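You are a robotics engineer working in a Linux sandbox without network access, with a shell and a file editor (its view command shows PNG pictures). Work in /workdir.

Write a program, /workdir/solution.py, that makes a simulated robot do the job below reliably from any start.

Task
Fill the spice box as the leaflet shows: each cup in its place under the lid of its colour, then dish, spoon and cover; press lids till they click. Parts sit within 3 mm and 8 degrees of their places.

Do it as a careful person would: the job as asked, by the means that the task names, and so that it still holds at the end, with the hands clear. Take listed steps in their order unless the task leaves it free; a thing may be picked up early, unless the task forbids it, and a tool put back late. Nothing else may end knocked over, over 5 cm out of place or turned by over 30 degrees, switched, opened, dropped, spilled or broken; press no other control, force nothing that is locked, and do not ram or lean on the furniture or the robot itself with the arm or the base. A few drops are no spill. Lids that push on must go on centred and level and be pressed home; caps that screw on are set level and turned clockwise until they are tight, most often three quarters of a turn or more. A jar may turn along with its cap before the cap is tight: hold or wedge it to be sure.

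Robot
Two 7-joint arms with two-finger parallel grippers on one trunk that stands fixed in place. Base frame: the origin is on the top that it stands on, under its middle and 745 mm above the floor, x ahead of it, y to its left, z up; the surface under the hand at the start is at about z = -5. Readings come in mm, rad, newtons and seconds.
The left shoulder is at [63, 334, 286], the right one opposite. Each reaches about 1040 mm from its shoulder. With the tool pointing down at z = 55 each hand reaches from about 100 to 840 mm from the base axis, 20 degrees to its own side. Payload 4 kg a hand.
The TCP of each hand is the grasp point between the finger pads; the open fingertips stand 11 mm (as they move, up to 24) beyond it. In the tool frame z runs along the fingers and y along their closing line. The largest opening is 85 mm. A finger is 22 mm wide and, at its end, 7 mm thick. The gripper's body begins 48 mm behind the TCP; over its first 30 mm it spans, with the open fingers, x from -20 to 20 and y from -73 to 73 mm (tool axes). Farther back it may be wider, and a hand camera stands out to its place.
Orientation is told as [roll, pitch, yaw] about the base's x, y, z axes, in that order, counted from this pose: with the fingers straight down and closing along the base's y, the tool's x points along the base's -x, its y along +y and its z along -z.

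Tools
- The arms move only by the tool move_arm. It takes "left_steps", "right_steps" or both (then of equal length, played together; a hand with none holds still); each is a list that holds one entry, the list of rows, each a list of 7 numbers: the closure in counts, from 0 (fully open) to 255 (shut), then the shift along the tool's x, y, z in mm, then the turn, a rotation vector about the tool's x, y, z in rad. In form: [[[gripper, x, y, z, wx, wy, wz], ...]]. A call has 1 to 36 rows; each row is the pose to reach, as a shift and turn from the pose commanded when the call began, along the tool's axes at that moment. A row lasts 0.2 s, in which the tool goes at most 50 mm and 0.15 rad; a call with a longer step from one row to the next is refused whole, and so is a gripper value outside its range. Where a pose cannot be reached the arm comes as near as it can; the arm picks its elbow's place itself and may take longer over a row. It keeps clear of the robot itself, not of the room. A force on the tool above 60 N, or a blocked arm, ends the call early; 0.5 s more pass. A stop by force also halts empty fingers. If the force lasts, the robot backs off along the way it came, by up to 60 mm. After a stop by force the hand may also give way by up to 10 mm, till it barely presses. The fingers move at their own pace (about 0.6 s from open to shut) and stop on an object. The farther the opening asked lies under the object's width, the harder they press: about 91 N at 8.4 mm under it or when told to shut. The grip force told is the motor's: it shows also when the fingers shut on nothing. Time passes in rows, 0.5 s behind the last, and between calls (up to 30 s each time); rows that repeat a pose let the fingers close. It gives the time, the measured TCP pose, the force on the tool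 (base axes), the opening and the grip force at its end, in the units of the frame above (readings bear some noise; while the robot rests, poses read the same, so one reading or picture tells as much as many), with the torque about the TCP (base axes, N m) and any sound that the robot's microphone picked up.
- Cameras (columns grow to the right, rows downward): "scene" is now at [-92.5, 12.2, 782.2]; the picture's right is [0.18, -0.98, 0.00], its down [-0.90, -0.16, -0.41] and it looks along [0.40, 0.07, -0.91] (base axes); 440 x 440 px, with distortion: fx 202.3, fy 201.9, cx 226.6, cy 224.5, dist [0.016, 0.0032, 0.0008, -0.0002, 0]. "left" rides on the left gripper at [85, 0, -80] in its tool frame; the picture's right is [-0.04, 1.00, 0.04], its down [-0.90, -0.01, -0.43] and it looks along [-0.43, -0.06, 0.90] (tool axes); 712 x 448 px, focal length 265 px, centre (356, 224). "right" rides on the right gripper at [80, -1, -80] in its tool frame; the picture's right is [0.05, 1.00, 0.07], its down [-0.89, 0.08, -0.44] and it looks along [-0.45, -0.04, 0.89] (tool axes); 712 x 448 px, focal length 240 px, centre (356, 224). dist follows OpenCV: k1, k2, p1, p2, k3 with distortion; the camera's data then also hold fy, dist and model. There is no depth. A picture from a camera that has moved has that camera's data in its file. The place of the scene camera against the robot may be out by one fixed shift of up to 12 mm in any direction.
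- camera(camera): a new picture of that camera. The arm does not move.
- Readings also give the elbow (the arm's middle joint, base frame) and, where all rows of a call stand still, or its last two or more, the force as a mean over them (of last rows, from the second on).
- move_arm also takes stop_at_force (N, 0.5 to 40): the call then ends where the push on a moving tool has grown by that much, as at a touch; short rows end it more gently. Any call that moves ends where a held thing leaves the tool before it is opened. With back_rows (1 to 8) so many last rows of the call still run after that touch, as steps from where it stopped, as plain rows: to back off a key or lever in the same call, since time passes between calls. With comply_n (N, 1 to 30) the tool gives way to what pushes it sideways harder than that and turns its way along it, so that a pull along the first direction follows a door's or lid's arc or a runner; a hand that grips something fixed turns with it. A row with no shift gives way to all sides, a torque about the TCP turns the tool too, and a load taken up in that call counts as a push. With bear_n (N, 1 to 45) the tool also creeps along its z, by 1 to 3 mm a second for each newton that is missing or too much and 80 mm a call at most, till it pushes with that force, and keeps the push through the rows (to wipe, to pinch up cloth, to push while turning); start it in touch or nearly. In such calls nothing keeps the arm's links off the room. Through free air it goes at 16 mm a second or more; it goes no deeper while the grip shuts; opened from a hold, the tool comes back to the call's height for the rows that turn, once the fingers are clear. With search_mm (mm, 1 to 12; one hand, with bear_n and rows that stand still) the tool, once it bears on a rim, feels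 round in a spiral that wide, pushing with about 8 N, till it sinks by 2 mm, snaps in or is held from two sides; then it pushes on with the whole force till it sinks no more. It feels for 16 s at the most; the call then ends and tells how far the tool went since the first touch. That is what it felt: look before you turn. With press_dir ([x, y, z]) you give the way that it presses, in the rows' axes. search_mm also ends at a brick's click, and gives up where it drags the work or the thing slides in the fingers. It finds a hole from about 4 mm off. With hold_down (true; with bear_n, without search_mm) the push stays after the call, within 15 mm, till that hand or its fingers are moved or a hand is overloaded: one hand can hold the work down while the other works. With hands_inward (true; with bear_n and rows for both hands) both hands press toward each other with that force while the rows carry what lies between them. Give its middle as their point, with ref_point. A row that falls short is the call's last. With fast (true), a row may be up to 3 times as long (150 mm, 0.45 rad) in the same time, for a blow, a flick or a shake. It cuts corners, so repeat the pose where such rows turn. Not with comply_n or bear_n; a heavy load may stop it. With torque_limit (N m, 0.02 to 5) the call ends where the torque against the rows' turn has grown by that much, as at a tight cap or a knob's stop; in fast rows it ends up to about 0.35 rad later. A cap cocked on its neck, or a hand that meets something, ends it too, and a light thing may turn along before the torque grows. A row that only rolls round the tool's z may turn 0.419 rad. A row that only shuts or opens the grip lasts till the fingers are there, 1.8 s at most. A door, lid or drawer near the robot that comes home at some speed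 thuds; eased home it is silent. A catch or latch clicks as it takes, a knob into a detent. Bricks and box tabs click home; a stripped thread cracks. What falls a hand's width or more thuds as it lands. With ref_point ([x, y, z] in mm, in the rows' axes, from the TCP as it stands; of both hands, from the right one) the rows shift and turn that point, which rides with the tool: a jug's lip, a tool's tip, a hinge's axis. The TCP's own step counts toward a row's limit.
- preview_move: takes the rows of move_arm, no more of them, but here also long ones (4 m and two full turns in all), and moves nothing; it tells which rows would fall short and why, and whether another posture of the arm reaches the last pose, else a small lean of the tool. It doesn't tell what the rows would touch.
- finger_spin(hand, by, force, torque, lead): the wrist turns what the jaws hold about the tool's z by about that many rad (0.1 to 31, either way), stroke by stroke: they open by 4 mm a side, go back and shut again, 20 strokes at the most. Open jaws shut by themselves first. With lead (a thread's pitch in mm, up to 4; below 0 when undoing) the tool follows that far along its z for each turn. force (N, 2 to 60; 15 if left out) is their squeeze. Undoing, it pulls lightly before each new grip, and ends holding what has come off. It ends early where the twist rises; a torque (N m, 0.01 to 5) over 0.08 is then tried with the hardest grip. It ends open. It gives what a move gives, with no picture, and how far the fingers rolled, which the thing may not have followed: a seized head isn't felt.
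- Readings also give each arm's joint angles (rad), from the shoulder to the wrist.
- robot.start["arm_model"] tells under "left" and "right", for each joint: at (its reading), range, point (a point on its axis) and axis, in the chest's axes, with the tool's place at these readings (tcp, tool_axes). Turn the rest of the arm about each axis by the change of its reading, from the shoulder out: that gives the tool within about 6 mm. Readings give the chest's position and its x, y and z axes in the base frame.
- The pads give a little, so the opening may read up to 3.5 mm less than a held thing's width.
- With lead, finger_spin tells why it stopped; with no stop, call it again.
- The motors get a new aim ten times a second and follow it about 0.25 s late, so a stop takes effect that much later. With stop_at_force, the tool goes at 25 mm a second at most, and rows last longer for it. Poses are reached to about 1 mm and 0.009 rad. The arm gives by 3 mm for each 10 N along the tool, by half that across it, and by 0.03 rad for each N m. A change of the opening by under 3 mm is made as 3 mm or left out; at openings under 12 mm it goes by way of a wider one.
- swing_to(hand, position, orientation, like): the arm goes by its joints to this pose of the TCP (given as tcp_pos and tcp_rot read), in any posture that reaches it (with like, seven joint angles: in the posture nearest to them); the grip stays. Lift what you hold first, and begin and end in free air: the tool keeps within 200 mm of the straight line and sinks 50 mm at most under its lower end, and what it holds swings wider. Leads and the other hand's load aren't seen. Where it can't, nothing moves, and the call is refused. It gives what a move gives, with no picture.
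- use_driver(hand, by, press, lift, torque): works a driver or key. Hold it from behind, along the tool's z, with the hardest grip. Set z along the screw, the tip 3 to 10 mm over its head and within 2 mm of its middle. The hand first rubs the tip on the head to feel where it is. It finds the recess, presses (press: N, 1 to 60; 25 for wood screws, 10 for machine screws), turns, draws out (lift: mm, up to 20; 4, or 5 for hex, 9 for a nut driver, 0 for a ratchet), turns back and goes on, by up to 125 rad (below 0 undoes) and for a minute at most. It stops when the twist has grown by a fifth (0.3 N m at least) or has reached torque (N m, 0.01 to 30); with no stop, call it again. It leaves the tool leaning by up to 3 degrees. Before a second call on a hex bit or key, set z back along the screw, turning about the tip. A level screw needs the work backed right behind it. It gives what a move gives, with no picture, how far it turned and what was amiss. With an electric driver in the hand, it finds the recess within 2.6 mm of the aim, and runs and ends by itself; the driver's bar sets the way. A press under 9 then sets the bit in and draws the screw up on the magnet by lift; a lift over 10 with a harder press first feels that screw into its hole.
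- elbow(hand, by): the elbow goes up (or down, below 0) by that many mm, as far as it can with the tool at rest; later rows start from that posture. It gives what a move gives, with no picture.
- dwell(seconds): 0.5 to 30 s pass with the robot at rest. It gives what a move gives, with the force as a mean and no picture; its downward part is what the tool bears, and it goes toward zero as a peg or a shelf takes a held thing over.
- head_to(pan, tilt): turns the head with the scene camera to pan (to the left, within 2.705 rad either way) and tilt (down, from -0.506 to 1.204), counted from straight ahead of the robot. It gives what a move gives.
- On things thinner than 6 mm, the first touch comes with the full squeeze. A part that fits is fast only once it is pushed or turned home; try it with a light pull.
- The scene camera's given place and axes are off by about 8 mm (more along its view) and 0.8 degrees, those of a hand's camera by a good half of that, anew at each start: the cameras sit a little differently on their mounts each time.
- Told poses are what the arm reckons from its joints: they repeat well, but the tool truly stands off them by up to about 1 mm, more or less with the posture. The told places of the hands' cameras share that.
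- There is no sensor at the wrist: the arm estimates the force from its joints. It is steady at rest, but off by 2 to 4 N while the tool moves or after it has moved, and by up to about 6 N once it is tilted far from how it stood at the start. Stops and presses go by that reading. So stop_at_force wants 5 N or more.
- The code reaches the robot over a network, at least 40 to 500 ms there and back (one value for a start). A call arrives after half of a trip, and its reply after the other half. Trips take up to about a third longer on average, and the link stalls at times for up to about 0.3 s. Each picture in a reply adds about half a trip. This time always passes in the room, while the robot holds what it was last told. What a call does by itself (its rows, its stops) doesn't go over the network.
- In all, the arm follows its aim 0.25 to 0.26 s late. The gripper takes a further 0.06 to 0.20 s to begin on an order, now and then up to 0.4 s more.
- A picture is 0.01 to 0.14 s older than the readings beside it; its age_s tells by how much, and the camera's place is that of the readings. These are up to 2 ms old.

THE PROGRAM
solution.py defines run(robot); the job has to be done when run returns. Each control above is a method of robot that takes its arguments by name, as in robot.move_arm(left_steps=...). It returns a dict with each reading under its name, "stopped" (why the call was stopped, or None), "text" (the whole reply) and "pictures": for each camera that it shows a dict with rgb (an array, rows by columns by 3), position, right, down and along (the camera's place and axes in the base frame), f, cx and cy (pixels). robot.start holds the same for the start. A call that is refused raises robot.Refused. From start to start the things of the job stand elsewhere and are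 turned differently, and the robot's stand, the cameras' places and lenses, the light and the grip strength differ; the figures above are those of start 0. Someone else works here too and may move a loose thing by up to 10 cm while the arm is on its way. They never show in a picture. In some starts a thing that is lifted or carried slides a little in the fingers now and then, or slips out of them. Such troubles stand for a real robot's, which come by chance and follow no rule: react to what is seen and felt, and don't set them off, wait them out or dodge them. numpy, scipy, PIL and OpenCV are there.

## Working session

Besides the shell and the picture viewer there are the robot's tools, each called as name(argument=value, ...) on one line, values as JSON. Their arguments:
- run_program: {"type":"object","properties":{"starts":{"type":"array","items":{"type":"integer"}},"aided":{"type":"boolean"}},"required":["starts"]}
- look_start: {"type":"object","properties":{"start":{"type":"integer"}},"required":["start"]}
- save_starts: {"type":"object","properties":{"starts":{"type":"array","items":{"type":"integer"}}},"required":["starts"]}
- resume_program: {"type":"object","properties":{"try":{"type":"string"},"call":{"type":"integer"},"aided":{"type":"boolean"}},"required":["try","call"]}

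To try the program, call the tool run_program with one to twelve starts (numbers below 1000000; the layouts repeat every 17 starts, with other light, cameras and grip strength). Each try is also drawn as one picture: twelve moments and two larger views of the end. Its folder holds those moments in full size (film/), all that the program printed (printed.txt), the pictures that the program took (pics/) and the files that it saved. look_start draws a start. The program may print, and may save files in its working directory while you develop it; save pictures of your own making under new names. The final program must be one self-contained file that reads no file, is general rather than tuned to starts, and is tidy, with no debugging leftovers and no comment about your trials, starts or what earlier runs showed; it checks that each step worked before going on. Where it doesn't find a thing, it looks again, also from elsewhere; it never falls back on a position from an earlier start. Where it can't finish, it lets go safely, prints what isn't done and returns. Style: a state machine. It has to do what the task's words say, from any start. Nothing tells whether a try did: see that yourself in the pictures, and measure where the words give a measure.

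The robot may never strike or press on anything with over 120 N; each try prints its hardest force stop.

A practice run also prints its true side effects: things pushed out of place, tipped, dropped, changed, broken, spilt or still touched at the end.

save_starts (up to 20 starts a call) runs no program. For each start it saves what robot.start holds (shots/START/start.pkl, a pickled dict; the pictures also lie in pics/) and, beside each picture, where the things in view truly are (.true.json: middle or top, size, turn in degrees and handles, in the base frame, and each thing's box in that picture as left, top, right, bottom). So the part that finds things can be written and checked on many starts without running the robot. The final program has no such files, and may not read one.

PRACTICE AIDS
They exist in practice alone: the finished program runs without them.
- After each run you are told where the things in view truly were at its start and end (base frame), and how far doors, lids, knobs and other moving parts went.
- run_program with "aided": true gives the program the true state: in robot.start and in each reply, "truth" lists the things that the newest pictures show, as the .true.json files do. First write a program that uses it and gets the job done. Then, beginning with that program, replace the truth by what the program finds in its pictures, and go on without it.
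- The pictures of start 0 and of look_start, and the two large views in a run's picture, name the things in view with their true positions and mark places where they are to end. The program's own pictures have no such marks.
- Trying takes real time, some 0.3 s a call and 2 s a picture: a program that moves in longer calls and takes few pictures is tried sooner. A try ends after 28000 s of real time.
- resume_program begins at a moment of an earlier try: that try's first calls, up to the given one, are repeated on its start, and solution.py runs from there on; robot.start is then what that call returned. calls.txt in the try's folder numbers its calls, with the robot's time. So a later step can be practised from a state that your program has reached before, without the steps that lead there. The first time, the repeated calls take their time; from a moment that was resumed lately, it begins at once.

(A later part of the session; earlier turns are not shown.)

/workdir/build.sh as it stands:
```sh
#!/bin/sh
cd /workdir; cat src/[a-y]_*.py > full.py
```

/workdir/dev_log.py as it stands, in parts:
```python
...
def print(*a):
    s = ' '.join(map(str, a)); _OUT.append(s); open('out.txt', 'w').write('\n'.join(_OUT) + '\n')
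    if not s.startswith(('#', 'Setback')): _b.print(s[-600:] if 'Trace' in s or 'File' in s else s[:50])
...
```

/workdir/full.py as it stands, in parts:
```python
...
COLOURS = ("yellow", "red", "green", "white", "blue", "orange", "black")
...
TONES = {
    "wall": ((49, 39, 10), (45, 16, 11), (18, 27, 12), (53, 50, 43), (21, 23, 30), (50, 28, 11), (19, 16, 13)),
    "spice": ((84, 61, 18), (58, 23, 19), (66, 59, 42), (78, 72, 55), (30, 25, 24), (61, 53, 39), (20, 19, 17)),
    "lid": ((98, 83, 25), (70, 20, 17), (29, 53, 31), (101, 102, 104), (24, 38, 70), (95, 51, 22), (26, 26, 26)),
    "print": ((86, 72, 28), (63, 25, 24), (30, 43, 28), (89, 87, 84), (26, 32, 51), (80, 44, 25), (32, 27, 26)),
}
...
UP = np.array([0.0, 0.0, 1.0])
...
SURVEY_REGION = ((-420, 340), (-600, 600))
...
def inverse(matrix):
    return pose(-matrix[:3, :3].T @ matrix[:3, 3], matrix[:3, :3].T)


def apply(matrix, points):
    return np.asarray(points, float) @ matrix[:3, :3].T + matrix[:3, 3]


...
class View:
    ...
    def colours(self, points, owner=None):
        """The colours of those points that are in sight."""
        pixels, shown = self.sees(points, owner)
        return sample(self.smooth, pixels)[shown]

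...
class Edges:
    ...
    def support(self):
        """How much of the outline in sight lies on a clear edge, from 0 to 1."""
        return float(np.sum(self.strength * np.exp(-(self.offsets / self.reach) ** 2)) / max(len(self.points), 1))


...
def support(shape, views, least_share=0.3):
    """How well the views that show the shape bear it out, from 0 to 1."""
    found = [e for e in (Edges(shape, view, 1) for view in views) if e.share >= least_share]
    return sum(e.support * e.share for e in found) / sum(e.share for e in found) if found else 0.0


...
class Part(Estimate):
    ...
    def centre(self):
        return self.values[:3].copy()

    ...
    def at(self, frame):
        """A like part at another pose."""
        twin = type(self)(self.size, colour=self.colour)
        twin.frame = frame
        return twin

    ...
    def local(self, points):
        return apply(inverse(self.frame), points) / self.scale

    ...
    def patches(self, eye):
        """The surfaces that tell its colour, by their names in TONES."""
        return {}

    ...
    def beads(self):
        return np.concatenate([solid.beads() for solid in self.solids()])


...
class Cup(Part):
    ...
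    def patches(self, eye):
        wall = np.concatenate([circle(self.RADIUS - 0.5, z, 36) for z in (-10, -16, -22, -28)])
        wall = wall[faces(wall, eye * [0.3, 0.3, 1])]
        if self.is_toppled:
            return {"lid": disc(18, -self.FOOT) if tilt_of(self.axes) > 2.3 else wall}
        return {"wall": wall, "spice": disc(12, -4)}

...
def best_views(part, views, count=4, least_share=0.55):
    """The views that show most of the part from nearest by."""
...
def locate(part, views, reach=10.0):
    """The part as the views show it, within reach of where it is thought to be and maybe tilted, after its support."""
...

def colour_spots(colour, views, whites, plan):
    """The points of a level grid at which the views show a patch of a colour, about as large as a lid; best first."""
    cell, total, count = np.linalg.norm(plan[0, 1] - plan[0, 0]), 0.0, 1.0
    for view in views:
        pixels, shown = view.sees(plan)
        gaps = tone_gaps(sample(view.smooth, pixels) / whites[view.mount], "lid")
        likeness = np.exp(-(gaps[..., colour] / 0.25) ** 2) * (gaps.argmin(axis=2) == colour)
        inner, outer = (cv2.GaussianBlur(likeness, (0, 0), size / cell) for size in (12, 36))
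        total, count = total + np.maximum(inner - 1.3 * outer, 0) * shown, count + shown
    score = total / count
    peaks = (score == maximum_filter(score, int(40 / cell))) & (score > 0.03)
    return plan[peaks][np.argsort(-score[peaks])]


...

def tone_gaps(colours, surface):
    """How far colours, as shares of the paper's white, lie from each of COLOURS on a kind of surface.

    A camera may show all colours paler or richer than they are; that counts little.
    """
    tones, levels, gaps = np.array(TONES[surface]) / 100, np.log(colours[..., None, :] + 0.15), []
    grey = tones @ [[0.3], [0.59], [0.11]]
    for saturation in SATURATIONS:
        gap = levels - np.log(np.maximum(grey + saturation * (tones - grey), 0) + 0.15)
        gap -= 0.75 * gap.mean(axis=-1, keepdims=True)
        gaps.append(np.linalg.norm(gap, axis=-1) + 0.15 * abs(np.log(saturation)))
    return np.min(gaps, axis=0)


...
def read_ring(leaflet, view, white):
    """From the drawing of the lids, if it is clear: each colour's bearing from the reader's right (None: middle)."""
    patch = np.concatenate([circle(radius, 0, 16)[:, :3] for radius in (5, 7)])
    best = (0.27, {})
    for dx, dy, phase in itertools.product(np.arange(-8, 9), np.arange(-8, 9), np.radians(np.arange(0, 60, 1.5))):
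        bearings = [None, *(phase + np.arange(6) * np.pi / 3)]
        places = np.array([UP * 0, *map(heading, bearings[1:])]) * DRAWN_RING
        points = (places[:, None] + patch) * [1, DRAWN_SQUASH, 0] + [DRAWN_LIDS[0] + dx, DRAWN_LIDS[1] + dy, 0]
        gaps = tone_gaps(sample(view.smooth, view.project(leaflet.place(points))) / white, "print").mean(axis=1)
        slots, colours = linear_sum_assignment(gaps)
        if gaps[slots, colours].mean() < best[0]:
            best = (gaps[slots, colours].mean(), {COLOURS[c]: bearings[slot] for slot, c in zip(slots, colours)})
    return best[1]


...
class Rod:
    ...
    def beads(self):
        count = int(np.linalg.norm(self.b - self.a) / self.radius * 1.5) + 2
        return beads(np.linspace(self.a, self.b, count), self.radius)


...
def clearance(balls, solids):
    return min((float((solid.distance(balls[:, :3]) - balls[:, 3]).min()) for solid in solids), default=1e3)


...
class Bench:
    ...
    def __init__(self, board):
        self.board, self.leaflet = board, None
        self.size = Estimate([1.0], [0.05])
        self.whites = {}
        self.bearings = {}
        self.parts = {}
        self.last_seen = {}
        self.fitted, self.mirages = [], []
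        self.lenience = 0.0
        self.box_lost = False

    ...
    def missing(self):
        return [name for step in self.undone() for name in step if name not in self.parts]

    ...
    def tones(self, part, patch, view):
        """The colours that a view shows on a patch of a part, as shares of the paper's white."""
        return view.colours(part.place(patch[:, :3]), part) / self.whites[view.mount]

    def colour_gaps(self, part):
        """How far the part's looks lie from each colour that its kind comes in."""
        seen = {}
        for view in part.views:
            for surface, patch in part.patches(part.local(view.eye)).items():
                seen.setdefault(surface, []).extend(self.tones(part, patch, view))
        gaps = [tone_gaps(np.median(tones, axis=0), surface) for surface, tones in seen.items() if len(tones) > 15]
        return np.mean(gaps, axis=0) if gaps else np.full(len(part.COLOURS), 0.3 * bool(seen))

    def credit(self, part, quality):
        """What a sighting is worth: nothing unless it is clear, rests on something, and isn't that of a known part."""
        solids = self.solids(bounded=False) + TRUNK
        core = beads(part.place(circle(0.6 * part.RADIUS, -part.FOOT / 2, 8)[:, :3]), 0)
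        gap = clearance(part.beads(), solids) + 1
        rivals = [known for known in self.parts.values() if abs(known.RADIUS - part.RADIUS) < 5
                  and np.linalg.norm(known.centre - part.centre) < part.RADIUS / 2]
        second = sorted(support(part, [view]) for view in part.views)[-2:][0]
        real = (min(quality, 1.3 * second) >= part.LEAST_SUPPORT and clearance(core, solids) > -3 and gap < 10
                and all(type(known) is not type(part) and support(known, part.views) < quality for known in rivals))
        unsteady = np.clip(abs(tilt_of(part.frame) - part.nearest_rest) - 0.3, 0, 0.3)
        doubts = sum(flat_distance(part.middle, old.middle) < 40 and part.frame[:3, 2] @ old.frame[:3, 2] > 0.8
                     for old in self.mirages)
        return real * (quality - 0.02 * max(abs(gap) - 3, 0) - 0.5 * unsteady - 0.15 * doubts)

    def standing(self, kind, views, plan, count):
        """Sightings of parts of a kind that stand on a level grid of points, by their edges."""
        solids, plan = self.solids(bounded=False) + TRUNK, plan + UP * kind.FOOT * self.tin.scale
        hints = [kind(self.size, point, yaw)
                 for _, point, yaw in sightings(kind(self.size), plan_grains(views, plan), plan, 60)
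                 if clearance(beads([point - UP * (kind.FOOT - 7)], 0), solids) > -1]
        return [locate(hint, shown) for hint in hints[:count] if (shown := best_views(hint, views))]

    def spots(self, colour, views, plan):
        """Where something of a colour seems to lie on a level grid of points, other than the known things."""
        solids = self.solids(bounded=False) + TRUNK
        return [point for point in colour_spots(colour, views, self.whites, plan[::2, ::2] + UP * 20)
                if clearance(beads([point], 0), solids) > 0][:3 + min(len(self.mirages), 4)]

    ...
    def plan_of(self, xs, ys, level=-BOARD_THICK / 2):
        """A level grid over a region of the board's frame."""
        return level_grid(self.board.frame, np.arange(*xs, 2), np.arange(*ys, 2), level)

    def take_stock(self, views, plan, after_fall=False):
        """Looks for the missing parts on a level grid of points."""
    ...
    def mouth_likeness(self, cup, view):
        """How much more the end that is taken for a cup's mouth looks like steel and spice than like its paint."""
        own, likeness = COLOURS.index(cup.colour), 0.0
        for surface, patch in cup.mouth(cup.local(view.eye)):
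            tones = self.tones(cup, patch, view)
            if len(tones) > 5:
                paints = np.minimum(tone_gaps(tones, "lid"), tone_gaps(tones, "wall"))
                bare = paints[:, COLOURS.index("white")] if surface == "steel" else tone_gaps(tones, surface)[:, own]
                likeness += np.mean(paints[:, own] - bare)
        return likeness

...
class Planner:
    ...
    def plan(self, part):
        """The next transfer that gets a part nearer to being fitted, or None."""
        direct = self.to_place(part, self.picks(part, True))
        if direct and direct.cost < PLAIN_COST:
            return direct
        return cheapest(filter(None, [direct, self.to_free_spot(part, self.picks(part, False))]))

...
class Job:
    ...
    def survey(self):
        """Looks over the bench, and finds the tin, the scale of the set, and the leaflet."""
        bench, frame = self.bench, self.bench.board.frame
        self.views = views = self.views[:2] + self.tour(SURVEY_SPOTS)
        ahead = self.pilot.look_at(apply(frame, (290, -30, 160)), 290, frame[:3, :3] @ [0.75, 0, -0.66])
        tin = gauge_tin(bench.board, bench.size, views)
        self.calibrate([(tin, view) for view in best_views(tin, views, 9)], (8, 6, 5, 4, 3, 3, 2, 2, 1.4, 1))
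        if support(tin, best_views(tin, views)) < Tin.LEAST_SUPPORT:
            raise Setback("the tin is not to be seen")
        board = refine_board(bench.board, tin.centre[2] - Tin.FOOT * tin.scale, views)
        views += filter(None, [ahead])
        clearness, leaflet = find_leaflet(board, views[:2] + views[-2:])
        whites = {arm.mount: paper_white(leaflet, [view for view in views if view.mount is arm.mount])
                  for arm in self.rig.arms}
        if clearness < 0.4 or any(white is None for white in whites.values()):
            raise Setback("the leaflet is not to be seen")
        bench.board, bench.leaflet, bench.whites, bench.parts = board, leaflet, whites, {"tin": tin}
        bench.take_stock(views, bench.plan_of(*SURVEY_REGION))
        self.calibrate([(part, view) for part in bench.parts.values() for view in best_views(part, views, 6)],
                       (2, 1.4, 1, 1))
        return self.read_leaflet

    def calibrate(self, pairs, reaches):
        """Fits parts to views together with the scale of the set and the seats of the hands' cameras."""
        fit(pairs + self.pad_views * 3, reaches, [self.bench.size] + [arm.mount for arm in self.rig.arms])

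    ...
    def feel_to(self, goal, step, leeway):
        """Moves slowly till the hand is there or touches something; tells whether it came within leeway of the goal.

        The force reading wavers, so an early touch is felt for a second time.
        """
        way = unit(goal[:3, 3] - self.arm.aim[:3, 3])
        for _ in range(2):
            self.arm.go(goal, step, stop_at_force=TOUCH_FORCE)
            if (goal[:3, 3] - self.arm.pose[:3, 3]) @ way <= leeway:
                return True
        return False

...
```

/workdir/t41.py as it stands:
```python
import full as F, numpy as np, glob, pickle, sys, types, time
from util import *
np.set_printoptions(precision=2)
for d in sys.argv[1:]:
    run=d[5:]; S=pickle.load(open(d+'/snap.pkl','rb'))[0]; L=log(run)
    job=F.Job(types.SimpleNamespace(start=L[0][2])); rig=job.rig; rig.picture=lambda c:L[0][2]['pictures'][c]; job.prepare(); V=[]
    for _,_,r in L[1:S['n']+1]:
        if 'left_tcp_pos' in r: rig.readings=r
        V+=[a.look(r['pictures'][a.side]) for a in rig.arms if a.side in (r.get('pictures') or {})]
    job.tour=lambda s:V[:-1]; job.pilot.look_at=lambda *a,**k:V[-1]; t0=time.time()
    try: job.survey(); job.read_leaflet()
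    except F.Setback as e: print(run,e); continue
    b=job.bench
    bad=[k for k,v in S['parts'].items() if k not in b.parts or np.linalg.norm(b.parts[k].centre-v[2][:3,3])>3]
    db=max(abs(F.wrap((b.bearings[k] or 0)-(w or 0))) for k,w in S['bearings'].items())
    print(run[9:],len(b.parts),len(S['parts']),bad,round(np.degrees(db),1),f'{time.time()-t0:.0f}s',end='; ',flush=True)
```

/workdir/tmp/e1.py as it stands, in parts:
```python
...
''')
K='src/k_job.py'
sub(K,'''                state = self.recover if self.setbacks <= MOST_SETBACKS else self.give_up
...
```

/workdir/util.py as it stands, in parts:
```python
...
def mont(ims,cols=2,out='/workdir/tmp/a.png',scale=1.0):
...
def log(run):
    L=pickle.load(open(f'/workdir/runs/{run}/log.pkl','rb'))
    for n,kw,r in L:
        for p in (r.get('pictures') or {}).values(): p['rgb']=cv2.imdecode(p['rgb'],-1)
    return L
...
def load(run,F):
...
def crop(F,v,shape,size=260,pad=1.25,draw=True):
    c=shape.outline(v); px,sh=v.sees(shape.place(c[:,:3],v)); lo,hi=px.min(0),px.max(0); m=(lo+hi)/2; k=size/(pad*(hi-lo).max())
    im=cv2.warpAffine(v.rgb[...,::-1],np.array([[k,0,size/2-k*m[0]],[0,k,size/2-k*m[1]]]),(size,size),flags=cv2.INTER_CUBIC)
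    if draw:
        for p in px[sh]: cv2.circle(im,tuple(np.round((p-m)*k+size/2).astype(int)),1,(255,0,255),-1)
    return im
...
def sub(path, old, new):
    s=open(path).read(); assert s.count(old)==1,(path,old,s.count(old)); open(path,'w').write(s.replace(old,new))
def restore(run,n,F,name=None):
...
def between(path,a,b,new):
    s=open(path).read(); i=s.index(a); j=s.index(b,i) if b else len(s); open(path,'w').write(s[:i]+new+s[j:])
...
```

View /workdir/tmp/a.png

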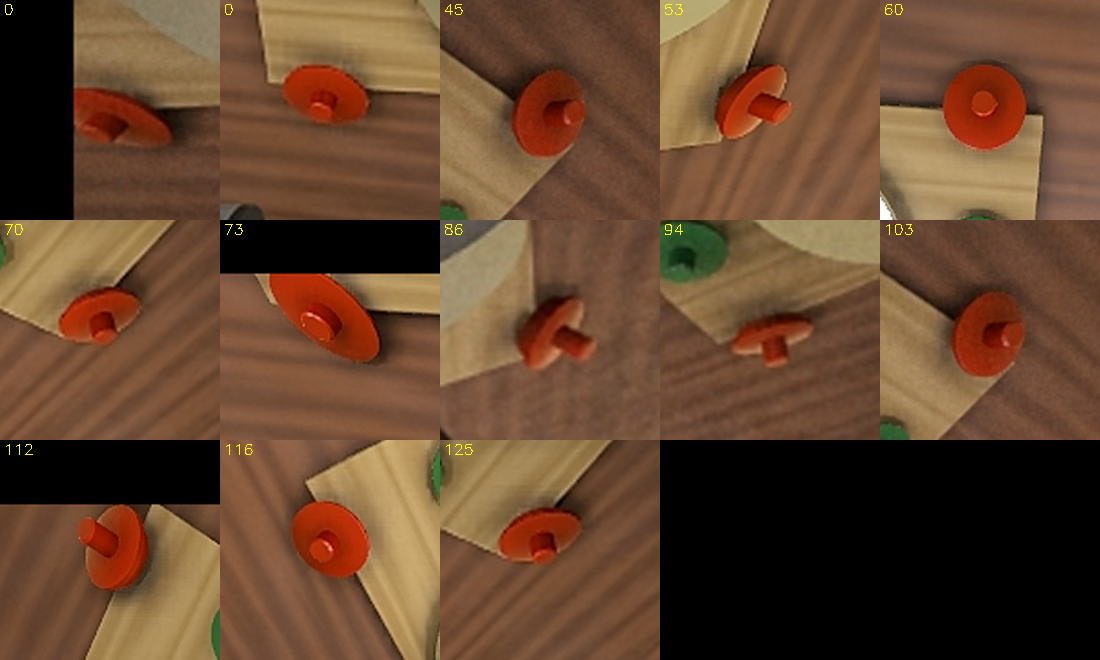

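```bash
cd /workdir && python3 - <<'E'
from util import *
sub('src/e_find.py','''def tone_gaps(colours, surface):
    """How far colours, as shares of the paper's white, lie from each of COLOURS on a kind of surface.
''','''def tone_gaps(colours, tones):
    """How far colours lie from each of these tones; both are shares of the paper's white.
''')
sub('src/e_find.py','''    tones, levels, gaps = np.array(TONES[surface]) / 100, np.log(colours[..., None, :] + 0.15), []
    grey = tones @ [[0.3], [0.59], [0.11]]
''','''    levels, grey, gaps = np.log(colours[..., None, :] + 0.15), tones @ [[0.3], [0.59], [0.11]], []
''')
sub('src/e_find.py','def colour_spots(colour, views, whites, plan):','def colour_spots(colour, tones, views, whites, plan):')
sub('src/e_find.py','/ whites[view.mount], "lid")','/ whites[view.mount], tones)')
sub('src/e_find.py','''    best = (0.27, {})
''','''    inks, best = np.divide(TONES["print"], 100), (0.27, {})
''')
sub('src/e_find.py','/ white, "print")','/ white, inks)')
sub('src/h_bench.py','''        self.whites = {}
''','''        self.whites = {}
        self.palette = {surface: np.divide(tones, 100) for surface, tones in TONES.items()}
''')
sub('src/h_bench.py','self.lenience = 0.0','self.lenience = 0.25')
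between('src/h_bench.py','    def colour_gaps','    def credit','''    def looks(self, part):
        """The colour that a part's views show on each kind of its surfaces."""
        seen = {}
        for view in part.views:
            for surface, patch in part.patches(part.local(view.eye)).items():
                seen.setdefault(surface, []).extend(self.tones(part, patch, view))
        return {surface: np.median(tones, axis=0) for surface, tones in seen.items() if len(tones) > 15}

    def colour_gaps(self, part):
        """How far the part's looks lie from each colour that its kind comes in."""
        gaps = [tone_gaps(tone, self.palette[surface]) for surface, tone in self.looks(part).items()]
        return np.mean(gaps, axis=0) if gaps else np.full(len(part.COLOURS), 0.3 * (part.COLOURS == COLOURS))

    def learn_colours(self):
        """Moves the palette half way to how the known parts look; later sightings are judged more strictly."""
        for part in self.parts.values():
            for surface, tone in self.looks(part).items():
                known = self.palette[surface][COLOURS.index(part.colour)]
                known += (tone - known) / 2
        self.lenience = 0.0

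''')
sub('src/h_bench.py','''        return [point for point in colour_spots(colour, views, self.whites, plan[::2, ::2] + UP * 20)
                if clearance(beads([point], 0), solids) > 0][:3 + min(len(self.mirages), 4)]''','''        points = colour_spots(colour, self.palette["lid"], views, self.whites, plan[::2, ::2] + UP * 20)
        return [point for point in points if clearance(beads([point], 0), solids) > 0][:3 + min(len(self.mirages), 4)]''')
sub('src/h_bench.py','''                paints = np.minimum(tone_gaps(tones, "lid"), tone_gaps(tones, "wall"))
                bare = paints[:, COLOURS.index("white")] if surface == "steel" else tone_gaps(tones, surface)[:, own]
''','''                gaps = {kind: tone_gaps(tones, known) for kind, known in self.palette.items()}
                paints = np.minimum(gaps["lid"], gaps["wall"])
                bare = paints[:, COLOURS.index("white")] if surface == "steel" else gaps[surface][:, own]
''')
sub('src/k_job.py','''                       (2, 1.4, 1, 1))
        return self.read_leaflet''','''                       (2, 1.4, 1, 1))
        bench.learn_colours()
        return self.read_leaflet''')
E
sh build.sh; grep -n "tone_gaps" full.py; awk 'length>120' full.py
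(OMP_NUM_THREADS=1 timeout 560 python3 t41.py runs/032_* runs/030_* > tmp/o1.txt 2>&1 &  OMP_NUM_THREADS=1 timeout 560 python3 t41.py runs/031_* runs/025_start5* runs/026_start46 > tmp/o2.txt 2>&1; wait); cat tmp/o1.txt tmp/o2.txt; echo; grep -B2 -A9 -m1 "no way" runs/032_start31011/out.txt | cut -c1-100
```

```text
875:        gaps = tone_gaps(sample(view.smooth, pixels) / whites[view.mount], tones)
920:def tone_gaps(colours, tones):
948:        gaps = tone_gaps(sample(view.smooth, view.project(leaflet.place(points))) / white, inks).mean(axis=1)
1417:        gaps = [tone_gaps(tone, self.palette[surface]) for surface, tone in self.looks(part).items()]
1503:                gaps = {kind: tone_gaps(tones, known) for kind, known in self.palette.items()}
21001 18 18 [] 0.0 19s; 22002 18 18 [] 0.0 22s; 23003 18 18 [] 0.0 19s; 24004 17 17 [] 0.0 21s; 25005 17 17 [] 1.5 19s; 26006 18 18 [] 0.0 22s; 27007 18 18 [] 0.0 20s; 28008 18 18 [] 0.1 21s; 29009 18 18 [] 1.5 18s; 30010 18 18 [] 0.0 19s; 31011 18 17 [] 0.0 19s; 32012 18 17 [] 0.0 19s; 10039 18 18 [] 0.0 22s; 11043 18 18 [] 0.1 20s; 13000 18 18 [] 0.1 19s; 13001 18 18 [] 1.5 22s; 13002 18 18 [] 0.0 22s; 13003 18 18 [] 1.5 19s; 13004 18 18 [] 0.0 19s; 13005 18 18 [] 1.5 21s; 13006 18 18 [] 0.0 21s; 13007 18 18 [] 1.5 19s; 13008 18 18 [] 0.0 19s; 13009 18 18 [] 0.0 22s; 13014 18 17 [] 0.1 22s; 13015 18 18 [] 0.0 19s; 51 18 18 [] 1.5 21s; 52 18 18 [] 0.0 20s; 53 18 18 [] 0.0 20s; 46 18 18 [] 0.0 20s; 
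#264 535s choose green lid left risk 1.4 w 16.1 drop 0 cost 10.3 
#264 542s approach  sup 0.00
Setback in approach: the left arm finds no way to the green lid
#267 544s recover 
#269 544s choose green lid left risk 1.4 w 16.1 drop 0 cost 13.3 
#269 544s approach  sup 0.00
Setback in approach: the left arm finds no way to the green lid
#270 549s recover 
#272 549s choose green lid right risk 4.0 w 16.1 drop 0 cost 15.2 RELAY
#272 556s approach  sup 0.53
#275 564s grasp width 16.0 f 38.8
#281 570s sight hold [ 0.4 -0.9 -3.4  0. ] q 0.63 held  tin 
```

```bash
cd /workdir && cat > t37.py <<'E'
import full as F, numpy as np, time, sys
from util import *
np.set_printoptions(precision=2); ims=[]
for R in sys.argv[1:]:
    SN=pickle.load(open(f'runs/{R}/snap.pkl','rb')); n=SN[0]['n']
    job,b,view,L=restore(R,n,F,'choose'); name=b.missing()[0]; K,c,f=next(S['parts'][name] for S in SN if name in S['parts'])
    V=[view(i) for i in range(1,n+1) if L[i][2].get('pictures') and 'scene' not in L[i][2]['pictures']]
    p=getattr(F,K)(b.size,colour=c).at(f); sh=F.best_views(p,V)
    q,t=F.locate(p,sh); print(R,name,round(q,2),t.centre,F.apply(F.inverse(b.board.frame),t.centre),[ (v.i,round(float(F.support(t,[v])),2)) for v in sh],b.credit(t,q),b.colour_gaps(t))
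    ims+=[crop(F,v,p,160,2,False) for v in (sh*4)[:4]]
    S=b.standing(type(p),V,b.plan_of(*F.SURVEY_REGION),4)
    print([(round(q,2),t.centre[:2].round().tolist(),round(float(b.credit(t,q)),2)) for q,t in S])
mont(ims,4)
E
python3 t37.py 032_start24004 032_start25005 032_start31011 | sed 's/np.float64//g'
```

```text
032_start24004 red cup 0.52 [425.89 467.43  32.92] [ 33.6  433.04  30.64] [(8, 0.57), (11, 0.76), (36, 0.37), (17, 0.4)] 0.4926157412824034 [0.52 0.11 0.66 0.63 0.72 0.4  0.64]
[((0.1), [117.0, -184.0], 0.0)]
032_start25005 dish 0.55 [393.47  -3.44  24.55] [ 57.97 195.6   18.01] [(8, 0.58), (38, 0.42), (14, 0.59), (18, 0.62)] 0.5495429015710106 [0.]
[((0.55), [393.0, -3.0], 0.55), ((0.13), [396.0, -210.0], -0.0), ((0.07), [420.0, -208.0], -0.0), ((0.06), [330.0, -694.0], -0.0)]
032_start31011 red lid 0.42 [ 519.03 -693.35   14.52] [ 101.6  -429.13    8.97] [(35, 0.56), (45, 0.28)] 0.39496529894031546 [0.55 0.22 0.98 0.97 1.31 0.28 0.83]
[((0.09), [155.0, 49.0], 0.0), ((0.09), [496.0, 116.0], 0.0), ((0.07), [174.0, 152.0], 0.0), ((0.11), [232.0, -238.0], -0.0)]
```

View /workdir/tmp/a.png

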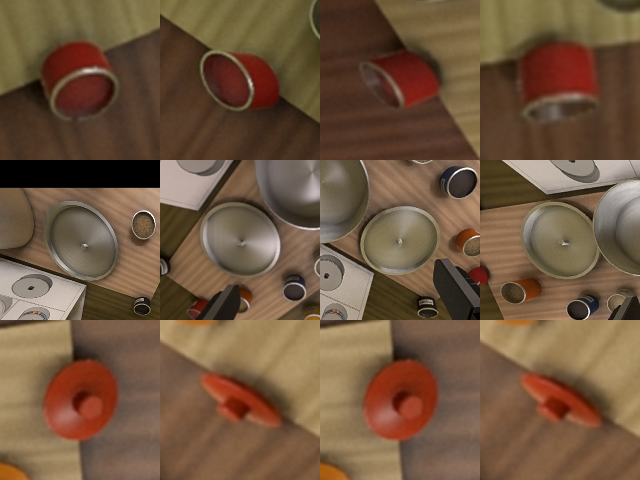

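```bash
cd /workdir && python3 - <<'E'
from util import *
sub('src/k_job.py','''        bench.take_stock(views, bench.plan_of(*SURVEY_REGION))
        self.calibrate([(part, view) for part in bench.parts.values() for view in best_views(part, views, 6)],
                       (2, 1.4, 1, 1))
''','''        for _ in range(2):
            bench.take_stock(views, bench.plan_of(*SURVEY_REGION))
            self.calibrate([(part, view) for part in bench.parts.values() for view in best_views(part, views, 6)],
                           (2, 1.4, 1, 1))
''')
E
sh build.sh; python3 t41.py runs/032_start24004 runs/032_start25005; cat full.py dev_log.py > solution.py; python3 -c "print([(s,s%17) for s in range(40100,41300,100)])"
```

```text
24004 17 17 [] 0.1 24s; 25005 18 17 [] 1.5 20s; [(40100, 14), (40200, 12), (40300, 10), (40400, 8), (40500, 6), (40600, 4), (40700, 2), (40800, 0), (40900, 15), (41000, 13), (41100, 11), (41200, 9)]
```

run_program(starts=[40100,40200,40300,40400,40500,40600,40700,40800,40900,41000,41100,41200])

```text
start 40100: the program ran to its end; ended at 803 s after 446 calls; force stops 0; side effects: none; picture: runs/033_start40100/film.png
truly, at the start (base frame, mm): spice tin middle [366.0, -289.0, 40.0], turned -91.0 degrees; yellow turmeric cup middle [88.0, -96.0, 14.0], turned -74.0 degrees; red chilli cup middle [214.0, -38.0, 21.0], turned -107.0 degrees; green coriander cup middle [135.0, 53.0, 18.0], turned -40.0 degrees; white ginger cup middle [344.0, 44.0, 21.0], turned 176.0 degrees; blue mustard cup middle [206.0, -217.0, 21.0], turned -35.0 degrees; orange cumin cup middle [278.0, 101.0, 21.0], turned -84.0 degrees; black pepper cup middle [410.0, 71.0, 21.0], turned 44.0 degrees; inner dish middle [349.0, -95.0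, 12.0], turned 49.0 degrees; brass spice spoon middle [206.0, -295.0, 9.0], turned 155.0 degrees; yellow cup lid middle [441.0, -679.0, 14.0], turned 166.0 degrees; red cup lid middle [314.0, -669.0, 14.0], turned -159.0 degrees; green cup lid middle [208.0, -496.0, 14.0], turned 44.0 degrees; white cup lid middle [215.0, -369.0, 14.0], turned 82.0 degrees; blue cup lid middle [218.0, -611.0, 14.0], turned 140.0 degrees; orange cup lid middle [368.0, -701.0, 14.0], turned 138.0 degrees
truly, at the end (base frame, mm): spice tin middle [367.0, -288.0, 40.0], turned -91.0 degrees; inner dish middle [367.0, -288.0, 69.0], turned 20.0 degrees; brass spice spoon middle [342.0, -304.0, 70.0], turned -146.0 degrees; spice tin cover middle [367.0, -288.0, 83.0], turned 43.0 degrees
The spice box is filled and closed.

start 40200: the program ran to its end; ended at 791 s after 431 calls; force stops 0; side effects: none; picture: runs/033_start40200/film.png
truly, at the start (base frame, mm): spice tin middle [371.0, -69.0, 33.0], turned -101.0 degrees; yellow turmeric cup middle [243.0, 62.0, 15.0], turned -112.0 degrees; red chilli cup middle [521.0, 323.0, 15.0], turned -102.0 degrees; green coriander cup middle [240.0, 313.0, 15.0], turned 120.0 degrees; white ginger cup middle [346.0, 390.0, 8.0], turned 48.0 degrees; blue mustard cup middle [254.0, 202.0, 15.0], turned 102.0 degrees; orange cumin cup middle [160.0, 201.0, 8.0], turned 4.0 degrees; black pepper cup middle [426.0, 352.0, 15.0], turned -11.0 degrees; inner dish middle [403.0, 155.0, 7.0], turned -63.0 degrees; brass spice spoon middle [248.0, -17.0, 4.0], turned 95.0 degrees; yellow cup lid middle [234.0, -191.0, 8.0], turned 90.0 degrees; red cup lid middle [593.0, -371.0, 1.0], turned -54.0 degrees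; green cup lid middle [246.0, -125.0, 8.0], turned -39.0 degrees; white cup lid middle [283.0, -351.0, 8.0], turned -134.0 degrees; blue cup lid middle [314.0, -470.0, 7.0], turned -127.0 degrees; orange cup lid middle [198.0, -399.0, 8.0], turned -39.0 degrees
truly, at the end (base frame, mm): spice tin middle [371.0, -68.0, 33.0], turned -102.0 degrees; yellow turmeric cup middle [370.0, -67.0, 19.0], turned -131.0 degrees; red chilli cup middle [399.0, -110.0, 19.0], turned -153.0 degrees; green coriander cup middle [421.0, -64.0, 19.0], turned 73.0 degrees; white ginger cup middle [392.0, -22.0, 19.0], turned -31.0 degrees; blue mustard cup middle [342.0, -26.0, 19.0], turned -13.0 degrees; orange cumin cup middle [321.0, -72.0, 19.0], turned -28.0 degrees; inner dish middle [371.0, -67.0, 60.0], turned -74.0 degrees; brass spice spoon middle [346.0, -78.0, 61.0], turned -155.0 degrees; yellow cup lid middle [370.0, -67.0, 41.0], turned 111.0 degrees; red cup lid middle [399.0, -110.0, 40.0], turned -74.0 degrees; green cup lid middle [421.0, -64.0, 40.0], turned -47.0 degrees; white cup lid middle [392.0, -22.0, 40.0], turned -82.0 degrees; blue cup lid middle [342.0, -26.0, 40.0], turned -61.0 degrees; orange cup lid middle [321.0, -72.0, 40.0], turned -77.0 degrees; black cup lid middle [349.0, -113.0, 40.0], turned 169.0 degrees
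The spice box is filled and closed.

start 40300: the program ran to its end; ended at 996 s after 481 calls; force stops 0; side effects: none; picture: runs/033_start40300/film.png
truly, at the start (base frame, mm): spice tin middle [388.0, -10.0, 40.0], turned -99.0 degrees; yellow turmeric cup middle [190.0, 353.0, 21.0], turned -154.0 degrees; red chilli cup middle [257.0, 143.0, 21.0], turned -157.0 degrees; green coriander cup middle [61.0, 86.0, 13.0], turned -3.0 degrees; white ginger cup middle [369.0, 408.0, 13.0], turned 37.0 degrees; blue mustard cup middle [219.0, 55.0, 21.0], turned -168.0 degrees; orange cumin cup middle [364.0, 312.0, 21.0], turned -47.0 degrees; black pepper cup middle [467.0, 353.0, 21.0], turned 35.0 degrees; inner dish middle [397.0, 173.0, 12.0], turned -2.0 degrees; brass spice spoon middle [261.0, -41.0, 8.0], turned -77.0 degrees; yellow cup lid middle [335.0, -387.0, 13.0], turned 32.0 degrees; red cup lid middle [603.0, -362.0, 5.0], turned -55.0 degrees; green cup lid middle [237.0, -120.0, 13.0], turned 51.0 degrees; white cup lid middle [106.0, -217.0, 5.0], turned 31.0 degrees; blue cup lid middle [424.0, -432.0, 12.0], turned -135.0 degrees; orange cup lid middle [272.0, -187.0, 13.0], turned -154.0 degrees
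truly, at the end (base frame, mm): spice tin middle [390.0, -10.0, 40.0], turned -99.0 degrees; spice tin cover middle [390.0, -10.0, 84.0], turned 116.0 degrees; red tray middle [361.0, -725.0, 5.0], turned -43.0 degrees; yellow towel middle [93.0, -724.0, 16.0], its own corners [[124.0, -831.0, -4.0], [169.0, -772.0, 9.0], [28.0, -603.0, -4.0], [128.0, -796.0, 38.0]], 18% lying open
The spice box is filled and closed.

start 40400: the program ran to its end; ended at 1113 s after 550 calls; force stops 0; side effects: none; picture: runs/033_start40400/film.png
truly, at the start (base frame, mm): spice tin middle [411.0, 93.0, 38.0], turned -96.0 degrees; yellow turmeric cup middle [188.0, 340.0, 20.0], turned -17.0 degrees; red chilli cup middle [463.0, 535.0, 16.0], turned -31.0 degrees; green coriander cup middle [135.0, 200.0, 12.0], turned 160.0 degrees; white ginger cup middle [227.0, 160.0, 20.0], turned -102.0 degrees; blue mustard cup middle [339.0, 421.0, 20.0], turned -82.0 degrees; orange cumin cup middle [232.0, 441.0, 20.0], turned -171.0 degrees; black pepper cup middle [546.0, 433.0, 12.0], turned -143.0 degrees; inner dish middle [382.0, 299.0, 11.0], turned -89.0 degrees; brass spice spoon middle [255.0, 55.0, 8.0], turned 32.0 degrees; yellow cup lid middle [274.0, -56.0, 13.0], turned -125.0 degrees; red cup lid middle [555.0, -225.0, 10.0], turned -173.0 degrees; green cup lid middle [356.0, -255.0, 13.0], turned -29.0 degrees; white cup lid middle [184.0, -137.0, 5.0], turned -127.0 degrees; blue cup lid middle [445.0, -303.0, 13.0], turned 170.0 degrees; orange cup lid middle [170.0, -40.0, 5.0], turned 59.0 degrees
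truly, at the end (base frame, mm): spice tin middle [411.0, 93.0, 38.0], turned -96.0 degrees; spice tin cover middle [411.0, 93.0, 80.0], turned 1.0 degrees; yellow towel middle [118.0, -613.0, 15.0], its own corners [[153.0, -719.0, -4.0], [196.0, -658.0, 9.0], [49.0, -494.0, -4.0], [156.0, -683.0, 38.0]], 18% lying open; red tray middle [391.0, -631.0, 5.0], turned -79.0 degrees
The spice box is filled and closed.

start 40500: the program ran to its end; ended at 864 s after 497 calls; force stops 0; side effects: none; picture: runs/033_start40500/film.png
truly, at the start (base frame, mm): spice tin middle [366.0, -162.0, 38.0], turned -89.0 degrees; yellow turmeric cup middle [247.0, -35.0, 21.0], turned -106.0 degrees; red chilli cup middle [409.0, 259.0, 21.0], turned -8.0 degrees; green coriander cup middle [53.0, 127.0, 13.0], turned -176.0 degrees; white ginger cup middle [520.0, 203.0, 18.0], turned -156.0 degrees; blue mustard cup middle [241.0, 282.0, 21.0], turned -29.0 degrees; orange cumin cup middle [95.0, 39.0, 13.0], turned 95.0 degrees; black pepper cup middle [480.0, 280.0, 21.0], turned 151.0 degrees; inner dish middle [391.0, 44.0, 13.0], turned 152.0 degrees; brass spice spoon middle [242.0, -102.0, 10.0], turned 140.0 degrees; yellow cup lid middle [264.0, -480.0, 14.0], turned 34.0 degrees; red cup lid middle [420.0, -572.0, 12.0], turned -20.0 degrees; green cup lid middle [105.0, -235.0, 7.0], turned 20.0 degrees; blue cup lid middle [236.0, -191.0, 14.0], turned 179.0 degrees; orange cup lid middle [337.0, -534.0, 14.0], turned 170.0 degrees; spice tin cover middle [343.0, -344.0, 19.0], turned -86.0 degrees
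truly, at the end (base frame, mm): spice tin middle [393.0, -120.0, 38.0], turned -88.0 degrees; yellow turmeric cup middle [394.0, -121.0, 25.0], turned -142.0 degrees; green coriander cup middle [443.0, -116.0, 25.0], turned 99.0 degrees; white ginger cup middle [415.0, -75.0, 25.0], turned 84.0 degrees; blue mustard cup middle [364.0, -80.0, 25.0], turned 176.0 degrees; orange cumin cup middle [344.0, -125.0, 25.0], turned -75.0 degrees; black pepper cup middle [373.0, -165.0, 25.0], turned -144.0 degrees; inner dish middle [393.0, -120.0, 66.0], turned 136.0 degrees; brass spice spoon middle [368.0, -132.0, 66.0], turned -153.0 degrees; yellow cup lid middle [394.0, -121.0, 46.0], turned 99.0 degrees; red cup lid middle [422.0, -160.0, 46.0], turned 177.0 degrees; green cup lid middle [443.0, -116.0, 46.0], turned 9.0 degrees; white cup lid middle [415.0, -75.0, 46.0], turned 147.0 degrees; blue cup lid middle [364.0, -80.0, 46.0], turned -159.0 degrees; orange cup lid middle [344.0, -125.0, 46.0], turned -125.0 degrees; black cup lid middle [373.0, -165.0, 46.0], turned 134.0 degrees
The spice box is filled and closed.

start 40600: the program ran to its end; ended at 876 s after 476 calls; force stops 0; side effects: none; picture: runs/033_start40600/film.png
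truly, at the start (base frame, mm): spice tin middle [370.0, -83.0, 31.0], turned -86.0 degrees; yellow turmeric cup middle [132.0, 107.0, 6.0], turned 123.0 degrees; red chilli cup middle [365.0, 334.0, 11.0], turned -106.0 degrees; green coriander cup middle [230.0, 182.0, 14.0], turned -67.0 degrees; white ginger cup middle [275.0, 329.0, 11.0], turned -164.0 degrees; blue mustard cup middle [133.0, -251.0, 6.0], turned 170.0 degrees; orange cumin cup middle [141.0, 189.0, 9.0], turned -77.0 degrees; black pepper cup middle [449.0, 333.0, 12.0], turned -44.0 degrees; inner dish middle [363.0, 87.0, 6.0], turned 50.0 degrees; brass spice spoon middle [238.0, -63.0, 3.0], turned -62.0 degrees; yellow cup lid middle [328.0, -503.0, 4.0], turned -172.0 degrees; red cup lid middle [500.0, -515.0, 0.0], turned 163.0 degrees; green cup lid middle [242.0, -168.0, 7.0], turned -160.0 degrees; white cup lid middle [235.0, -265.0, 7.0], turned 56.0 degrees; blue cup lid middle [217.0, -465.0, 7.0], turned 80.0 degrees; orange cup lid middle [381.0, -401.0, 7.0], turned 81.0 degrees
truly, at the end (base frame, mm): spice tin middle [369.0, -83.0, 31.0], turned -86.0 degrees; spice tin cover middle [369.0, -83.0, 71.0], turned 110.0 degrees; yellow towel middle [60.0, -780.0, 11.0], its own corners [[90.0, -887.0, -9.0], [135.0, -829.0, 5.0], [-4.0, -658.0, -9.0], [94.0, -852.0, 33.0]], 18% lying open; red tray middle [303.0, -760.0, 0.0], turned -101.0 degrees
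The spice box is filled and closed.

start 40700: the program ran to its end; ended at 926 s after 542 calls; force stops 0; side effects: none; picture: runs/033_start40700/film.png
truly, at the start (base frame, mm): spice tin middle [351.0, -11.0, 37.0], turned -89.0 degrees; yellow turmeric cup middle [11.0, 182.0, 11.0], turned -143.0 degrees; red chilli cup middle [351.0, 394.0, 19.0], turned -18.0 degrees; green coriander cup middle [254.0, 256.0, 19.0], turned -119.0 degrees; white ginger cup middle [217.0, 71.0, 19.0], turned 43.0 degrees; blue mustard cup middle [305.0, 316.0, 19.0], turned -179.0 degrees; orange cumin cup middle [475.0, 337.0, 19.0], turned 13.0 degrees; black pepper cup middle [255.0, 137.0, 19.0], turned -144.0 degrees; inner dish middle [394.0, 172.0, 11.0], turned 79.0 degrees; brass spice spoon middle [221.0, -4.0, 7.0], turned 80.0 degrees; yellow cup lid middle [200.0, -247.0, 12.0], turned -177.0 degrees; red cup lid middle [553.0, -325.0, 4.0], turned -138.0 degrees; green cup lid middle [224.0, -370.0, 12.0], turned 86.0 degrees; white cup lid middle [333.0, -354.0, 12.0], turned 128.0 degrees; blue cup lid middle [242.0, -103.0, 12.0], turned 42.0 degrees; orange cup lid middle [114.0, -139.0, 4.0], turned 152.0 degrees
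truly, at the end (base frame, mm): spice tin middle [352.0, -9.0, 37.0], turned -90.0 degrees; spice tin cover middle [352.0, -9.0, 79.0], turned 62.0 degrees; red tray middle [191.0, -678.0, 4.0], turned -84.0 degrees
The spice box is filled and closed.

start 40800: the program ran to its end; ended at 847 s after 491 calls; force stops 0; side effects: none; picture: runs/033_start40800/film.png
truly, at the start (base frame, mm): spice tin middle [398.0, 21.0, 35.0], turned -91.0 degrees; yellow turmeric cup middle [165.0, 290.0, 11.0], turned -86.0 degrees; red chilli cup middle [426.0, 461.0, 17.0], turned 118.0 degrees; green coriander cup middle [117.0, 193.0, 11.0], turned -115.0 degrees; white ginger cup middle [498.0, 371.0, 18.0], turned -107.0 degrees; blue mustard cup middle [255.0, 152.0, 18.0], turned -2.0 degrees; orange cumin cup middle [368.0, 372.0, 18.0], turned -27.0 degrees; black pepper cup middle [253.0, 405.0, 18.0], turned 49.0 degrees; inner dish middle [423.0, 242.0, 11.0], turned -28.0 degrees; brass spice spoon middle [266.0, 64.0, 8.0], turned -93.0 degrees; yellow cup lid middle [311.0, -324.0, 12.0], turned 177.0 degrees; red cup lid middle [554.0, -286.0, 4.0], turned 50.0 degrees; green cup lid middle [175.0, -98.0, 9.0], turned 85.0 degrees; white cup lid middle [100.0, -203.0, 4.0], turned 148.0 degrees; blue cup lid middle [199.0, -292.0, 12.0], turned -107.0 degrees; orange cup lid middle [379.0, -283.0, 12.0], turned -77.0 degrees
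truly, at the end (base frame, mm): spice tin middle [397.0, 20.0, 35.0], turned -91.0 degrees; inner dish middle [397.0, 20.0, 62.0], turned -62.0 degrees; brass spice spoon middle [373.0, 7.0, 62.0], turned -152.0 degrees; spice tin cover middle [397.0, 20.0, 74.0], turned -58.0 degrees; red tray middle [199.0, -692.0, 5.0], turned -102.0 degrees; yellow towel middle [-19.0, -607.0, 16.0], its own corners [[-6.0, -718.0, -4.0], [48.0, -667.0, 9.0], [-64.0, -477.0, -4.0], [4.0, -684.0, 38.0]], 18% lying open
The spice box is filled and closed.

start 40900: the program ran to its end; ended at 835 s after 422 calls; force stops 0; side effects: none; picture: runs/033_start40900/film.png
truly, at the start (base frame, mm): spice tin middle [397.0, -206.0, 44.0], turned -80.0 degrees; yellow turmeric cup middle [127.0, 9.0, 17.0], turned 71.0 degrees; red chilli cup middle [338.0, 229.0, 22.0], turned 104.0 degrees; green coriander cup middle [103.0, -92.0, 17.0], turned 173.0 degrees; white ginger cup middle [239.0, -114.0, 25.0], turned 81.0 degrees; blue mustard cup middle [234.0, -19.0, 25.0], turned 68.0 degrees; orange cumin cup middle [291.0, 113.0, 25.0], turned -101.0 degrees; black pepper cup middle [491.0, 202.0, 23.0], turned -32.0 degrees; inner dish middle [393.0, -4.0, 16.0], turned -67.0 degrees; brass spice spoon middle [239.0, -209.0, 12.0], turned 93.0 degrees; yellow cup lid middle [239.0, -291.0, 18.0], turned 160.0 degrees; red cup lid middle [478.0, -583.0, 18.0], turned 108.0 degrees; green cup lid middle [330.0, -569.0, 18.0], turned 59.0 degrees; blue cup lid middle [264.0, -370.0, 18.0], turned -11.0 degrees; orange cup lid middle [403.0, -558.0, 18.0], turned 158.0 degrees; black cup lid middle [187.0, -410.0, 14.0], turned -18.0 degrees
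truly, at the end (base frame, mm): spice tin middle [397.0, -206.0, 44.0], turned -80.0 degrees; yellow turmeric cup middle [397.0, -206.0, 29.0], turned 141.0 degrees; red chilli cup middle [435.0, -246.0, 29.0], turned 71.0 degrees; green coriander cup middle [452.0, -192.0, 29.0], turned 97.0 degrees; white ginger cup middle [414.0, -151.0, 29.0], turned 49.0 degrees; blue mustard cup middle [359.0, -165.0, 29.0], turned 88.0 degrees; orange cumin cup middle [342.0, -219.0, 29.0], turned -48.0 degrees; black pepper cup middle [381.0, -258.0, 29.0], turned -137.0 degrees; inner dish middle [393.0, -4.0, 16.0], turned -67.0 degrees; brass spice spoon middle [239.0, -209.0, 12.0], turned 93.0 degrees; yellow cup lid middle [397.0, -206.0, 53.0], turned -180.0 degrees; red cup lid middle [435.0, -246.0, 53.0], turned 144.0 degrees; green cup lid middle [452.0, -192.0, 53.0], turned 120.0 degrees; white cup lid middle [73.0, -417.0, 10.0], turned 104.0 degrees; blue cup lid middle [359.0, -165.0, 53.0], turned 3.0 degrees; orange cup lid middle [342.0, -219.0, 53.0], turned -155.0 degrees
Not fitted: white lid, dish, spoon, cover.

start 41000: the program ran to its end; ended at 987 s after 464 calls; force stops 0; side effects: none; picture: runs/033_start41000/film.png
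truly, at the start (base frame, mm): spice tin middle [392.0, -47.0, 38.0], turned -89.0 degrees; yellow turmeric cup middle [202.0, 382.0, 11.0], turned -21.0 degrees; red chilli cup middle [320.0, 378.0, 15.0], turned -124.0 degrees; green coriander cup middle [185.0, 147.0, 16.0], turned 139.0 degrees; white ginger cup middle [333.0, 307.0, 19.0], turned -76.0 degrees; blue mustard cup middle [237.0, 35.0, 19.0], turned -178.0 degrees; orange cumin cup middle [183.0, 261.0, 16.0], turned 98.0 degrees; black pepper cup middle [475.0, 373.0, 18.0], turned -85.0 degrees; inner dish middle [376.0, 152.0, 10.0], turned -145.0 degrees; brass spice spoon middle [245.0, -46.0, 7.0], turned -104.0 degrees; yellow cup lid middle [380.0, -485.0, 4.0], turned 24.0 degrees; red cup lid middle [593.0, -278.0, 4.0], turned 178.0 degrees; green cup lid middle [142.0, -172.0, 4.0], turned -17.0 degrees; white cup lid middle [226.0, -378.0, 10.0], turned 57.0 degrees; blue cup lid middle [266.0, -178.0, 12.0], turned -13.0 degrees; orange cup lid middle [343.0, -392.0, 12.0], turned 68.0 degrees
truly, at the end (base frame, mm): spice tin middle [392.0, -45.0, 38.0], turned -89.0 degrees; yellow turmeric cup middle [393.0, -45.0, 23.0], turned -66.0 degrees; red chilli cup middle [427.0, -87.0, 23.0], turned 143.0 degrees; green coriander cup middle [446.0, -35.0, 23.0], turned 135.0 degrees; white ginger cup middle [412.0, 7.0, 23.0], turned -167.0 degrees; blue mustard cup middle [359.0, -2.0, 23.0], turned -178.0 degrees; orange cumin cup middle [339.0, -53.0, 23.0], turned 39.0 degrees; black pepper cup middle [373.0, -96.0, 23.0], turned -119.0 degrees; inner dish middle [392.0, -45.0, 68.0], turned -161.0 degrees; brass spice spoon middle [366.0, -60.0, 69.0], turned -148.0 degrees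; yellow cup lid middle [393.0, -45.0, 46.0], turned 97.0 degrees; red cup lid middle [427.0, -87.0, 46.0], turned -96.0 degrees; green cup lid middle [446.0, -35.0, 46.0], turned 3.0 degrees; white cup lid middle [412.0, 7.0, 46.0], turned -30.0 degrees; blue cup lid middle [359.0, -2.0, 46.0], turned 5.0 degrees; orange cup lid middle [339.0, -53.0, 46.0], turned 111.0 degrees
The spice box is filled and closed.

start 41100: the program ran to its end; ended at 909 s after 460 calls; force stops 0; side effects: none; picture: runs/033_start41100/film.png
truly, at the start (base frame, mm): spice tin middle [394.0, 73.0, 35.0], turned -74.0 degrees; yellow turmeric cup middle [330.0, 432.0, 18.0], turned 101.0 degrees; red chilli cup middle [250.0, 246.0, 18.0], turned -16.0 degrees; green coriander cup middle [137.0, 237.0, 11.0], turned -83.0 degrees; white ginger cup middle [250.0, 150.0, 18.0], turned 25.0 degrees; blue mustard cup middle [475.0, 415.0, 18.0], turned -96.0 degrees; orange cumin cup middle [195.0, 469.0, 15.0], turned 131.0 degrees; black pepper cup middle [504.0, 496.0, 15.0], turned 122.0 degrees; inner dish middle [394.0, 275.0, 11.0], turned -157.0 degrees; brass spice spoon middle [251.0, 67.0, 7.0], turned 83.0 degrees; yellow cup lid middle [228.0, -84.0, 12.0], turned 52.0 degrees; red cup lid middle [523.0, -241.0, 5.0], turned -162.0 degrees; green cup lid middle [279.0, -260.0, 12.0], turned -171.0 degrees; white cup lid middle [104.0, -124.0, 5.0], turned -170.0 degrees; blue cup lid middle [356.0, -356.0, 10.0], turned -37.0 degrees; orange cup lid middle [136.0, -51.0, 5.0], turned 162.0 degrees
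truly, at the end (base frame, mm): spice tin middle [396.0, 71.0, 35.0], turned -74.0 degrees; inner dish middle [396.0, 71.0, 62.0], turned 171.0 degrees; brass spice spoon middle [374.0, 58.0, 63.0], turned -151.0 degrees; spice tin cover middle [396.0, 71.0, 74.0], turned 168.0 degrees; red tray middle [288.0, -663.0, 5.0], turned -96.0 degrees; yellow towel middle [-5.0, -590.0, 16.0], its own corners [[13.0, -700.0, -4.0], [65.0, -647.0, 10.0], [-55.0, -462.0, -4.0], [21.0, -666.0, 38.0]], 18% lying open
The spice box is filled and closed.

start 41200: the program ran to its end; ended at 747 s after 424 calls; force stops 0; side effects: none; picture: runs/033_start41200/film.png
truly, at the start (base frame, mm): spice tin middle [380.0, -48.0, 32.0], turned -107.0 degrees; yellow turmeric cup middle [275.0, 264.0, 15.0], turned -166.0 degrees; red chilli cup middle [485.0, 366.0, 12.0], turned -35.0 degrees; green coriander cup middle [190.0, 229.0, 12.0], turned 6.0 degrees; white ginger cup middle [368.0, 384.0, 12.0], turned -30.0 degrees; blue mustard cup middle [280.0, 342.0, 15.0], turned -125.0 degrees; orange cumin cup middle [378.0, 286.0, 15.0], turned 40.0 degrees; black pepper cup middle [243.0, 63.0, 15.0], turned -19.0 degrees; inner dish middle [406.0, 152.0, 7.0], turned -171.0 degrees; brass spice spoon middle [238.0, 6.0, 4.0], turned 159.0 degrees; yellow cup lid middle [269.0, -468.0, 1.0], turned 108.0 degrees; red cup lid middle [229.0, -104.0, 8.0], turned -92.0 degrees; green cup lid middle [360.0, -368.0, 8.0], turned -92.0 degrees; white cup lid middle [150.0, -400.0, 8.0], turned 119.0 degrees; blue cup lid middle [421.0, -399.0, 8.0], turned 15.0 degrees; orange cup lid middle [205.0, -197.0, 8.0], turned -64.0 degrees
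truly, at the end (base frame, mm): spice tin middle [380.0, -47.0, 32.0], turned -107.0 degrees; yellow turmeric cup middle [381.0, -47.0, 19.0], turned 169.0 degrees; red chilli cup middle [408.0, -88.0, 19.0], turned -106.0 degrees; green coriander cup middle [430.0, -43.0, 19.0], turned -55.0 degrees; white ginger cup middle [403.0, -3.0, 19.0], turned -173.0 degrees; blue mustard cup middle [353.0, -6.0, 19.0], turned 165.0 degrees; orange cumin cup middle [330.0, -50.0, 19.0], turned -10.0 degrees; inner dish middle [381.0, -47.0, 60.0], turned -179.0 degrees; brass spice spoon middle [356.0, -59.0, 60.0], turned -154.0 degrees; yellow cup lid middle [381.0, -47.0, 40.0], turned 177.0 degrees; red cup lid middle [408.0, -88.0, 40.0], turned -59.0 degrees; green cup lid middle [430.0, -43.0, 40.0], turned -51.0 degrees; white cup lid middle [403.0, -3.0, 40.0], turned 131.0 degrees; blue cup lid middle [353.0, -6.0, 40.0], turned 26.0 degrees; orange cup lid middle [330.0, -50.0, 40.0], turned -16.0 degrees; black cup lid middle [357.0, -91.0, 40.0], turned -32.0 degrees
The spice box is filled and closed.
```

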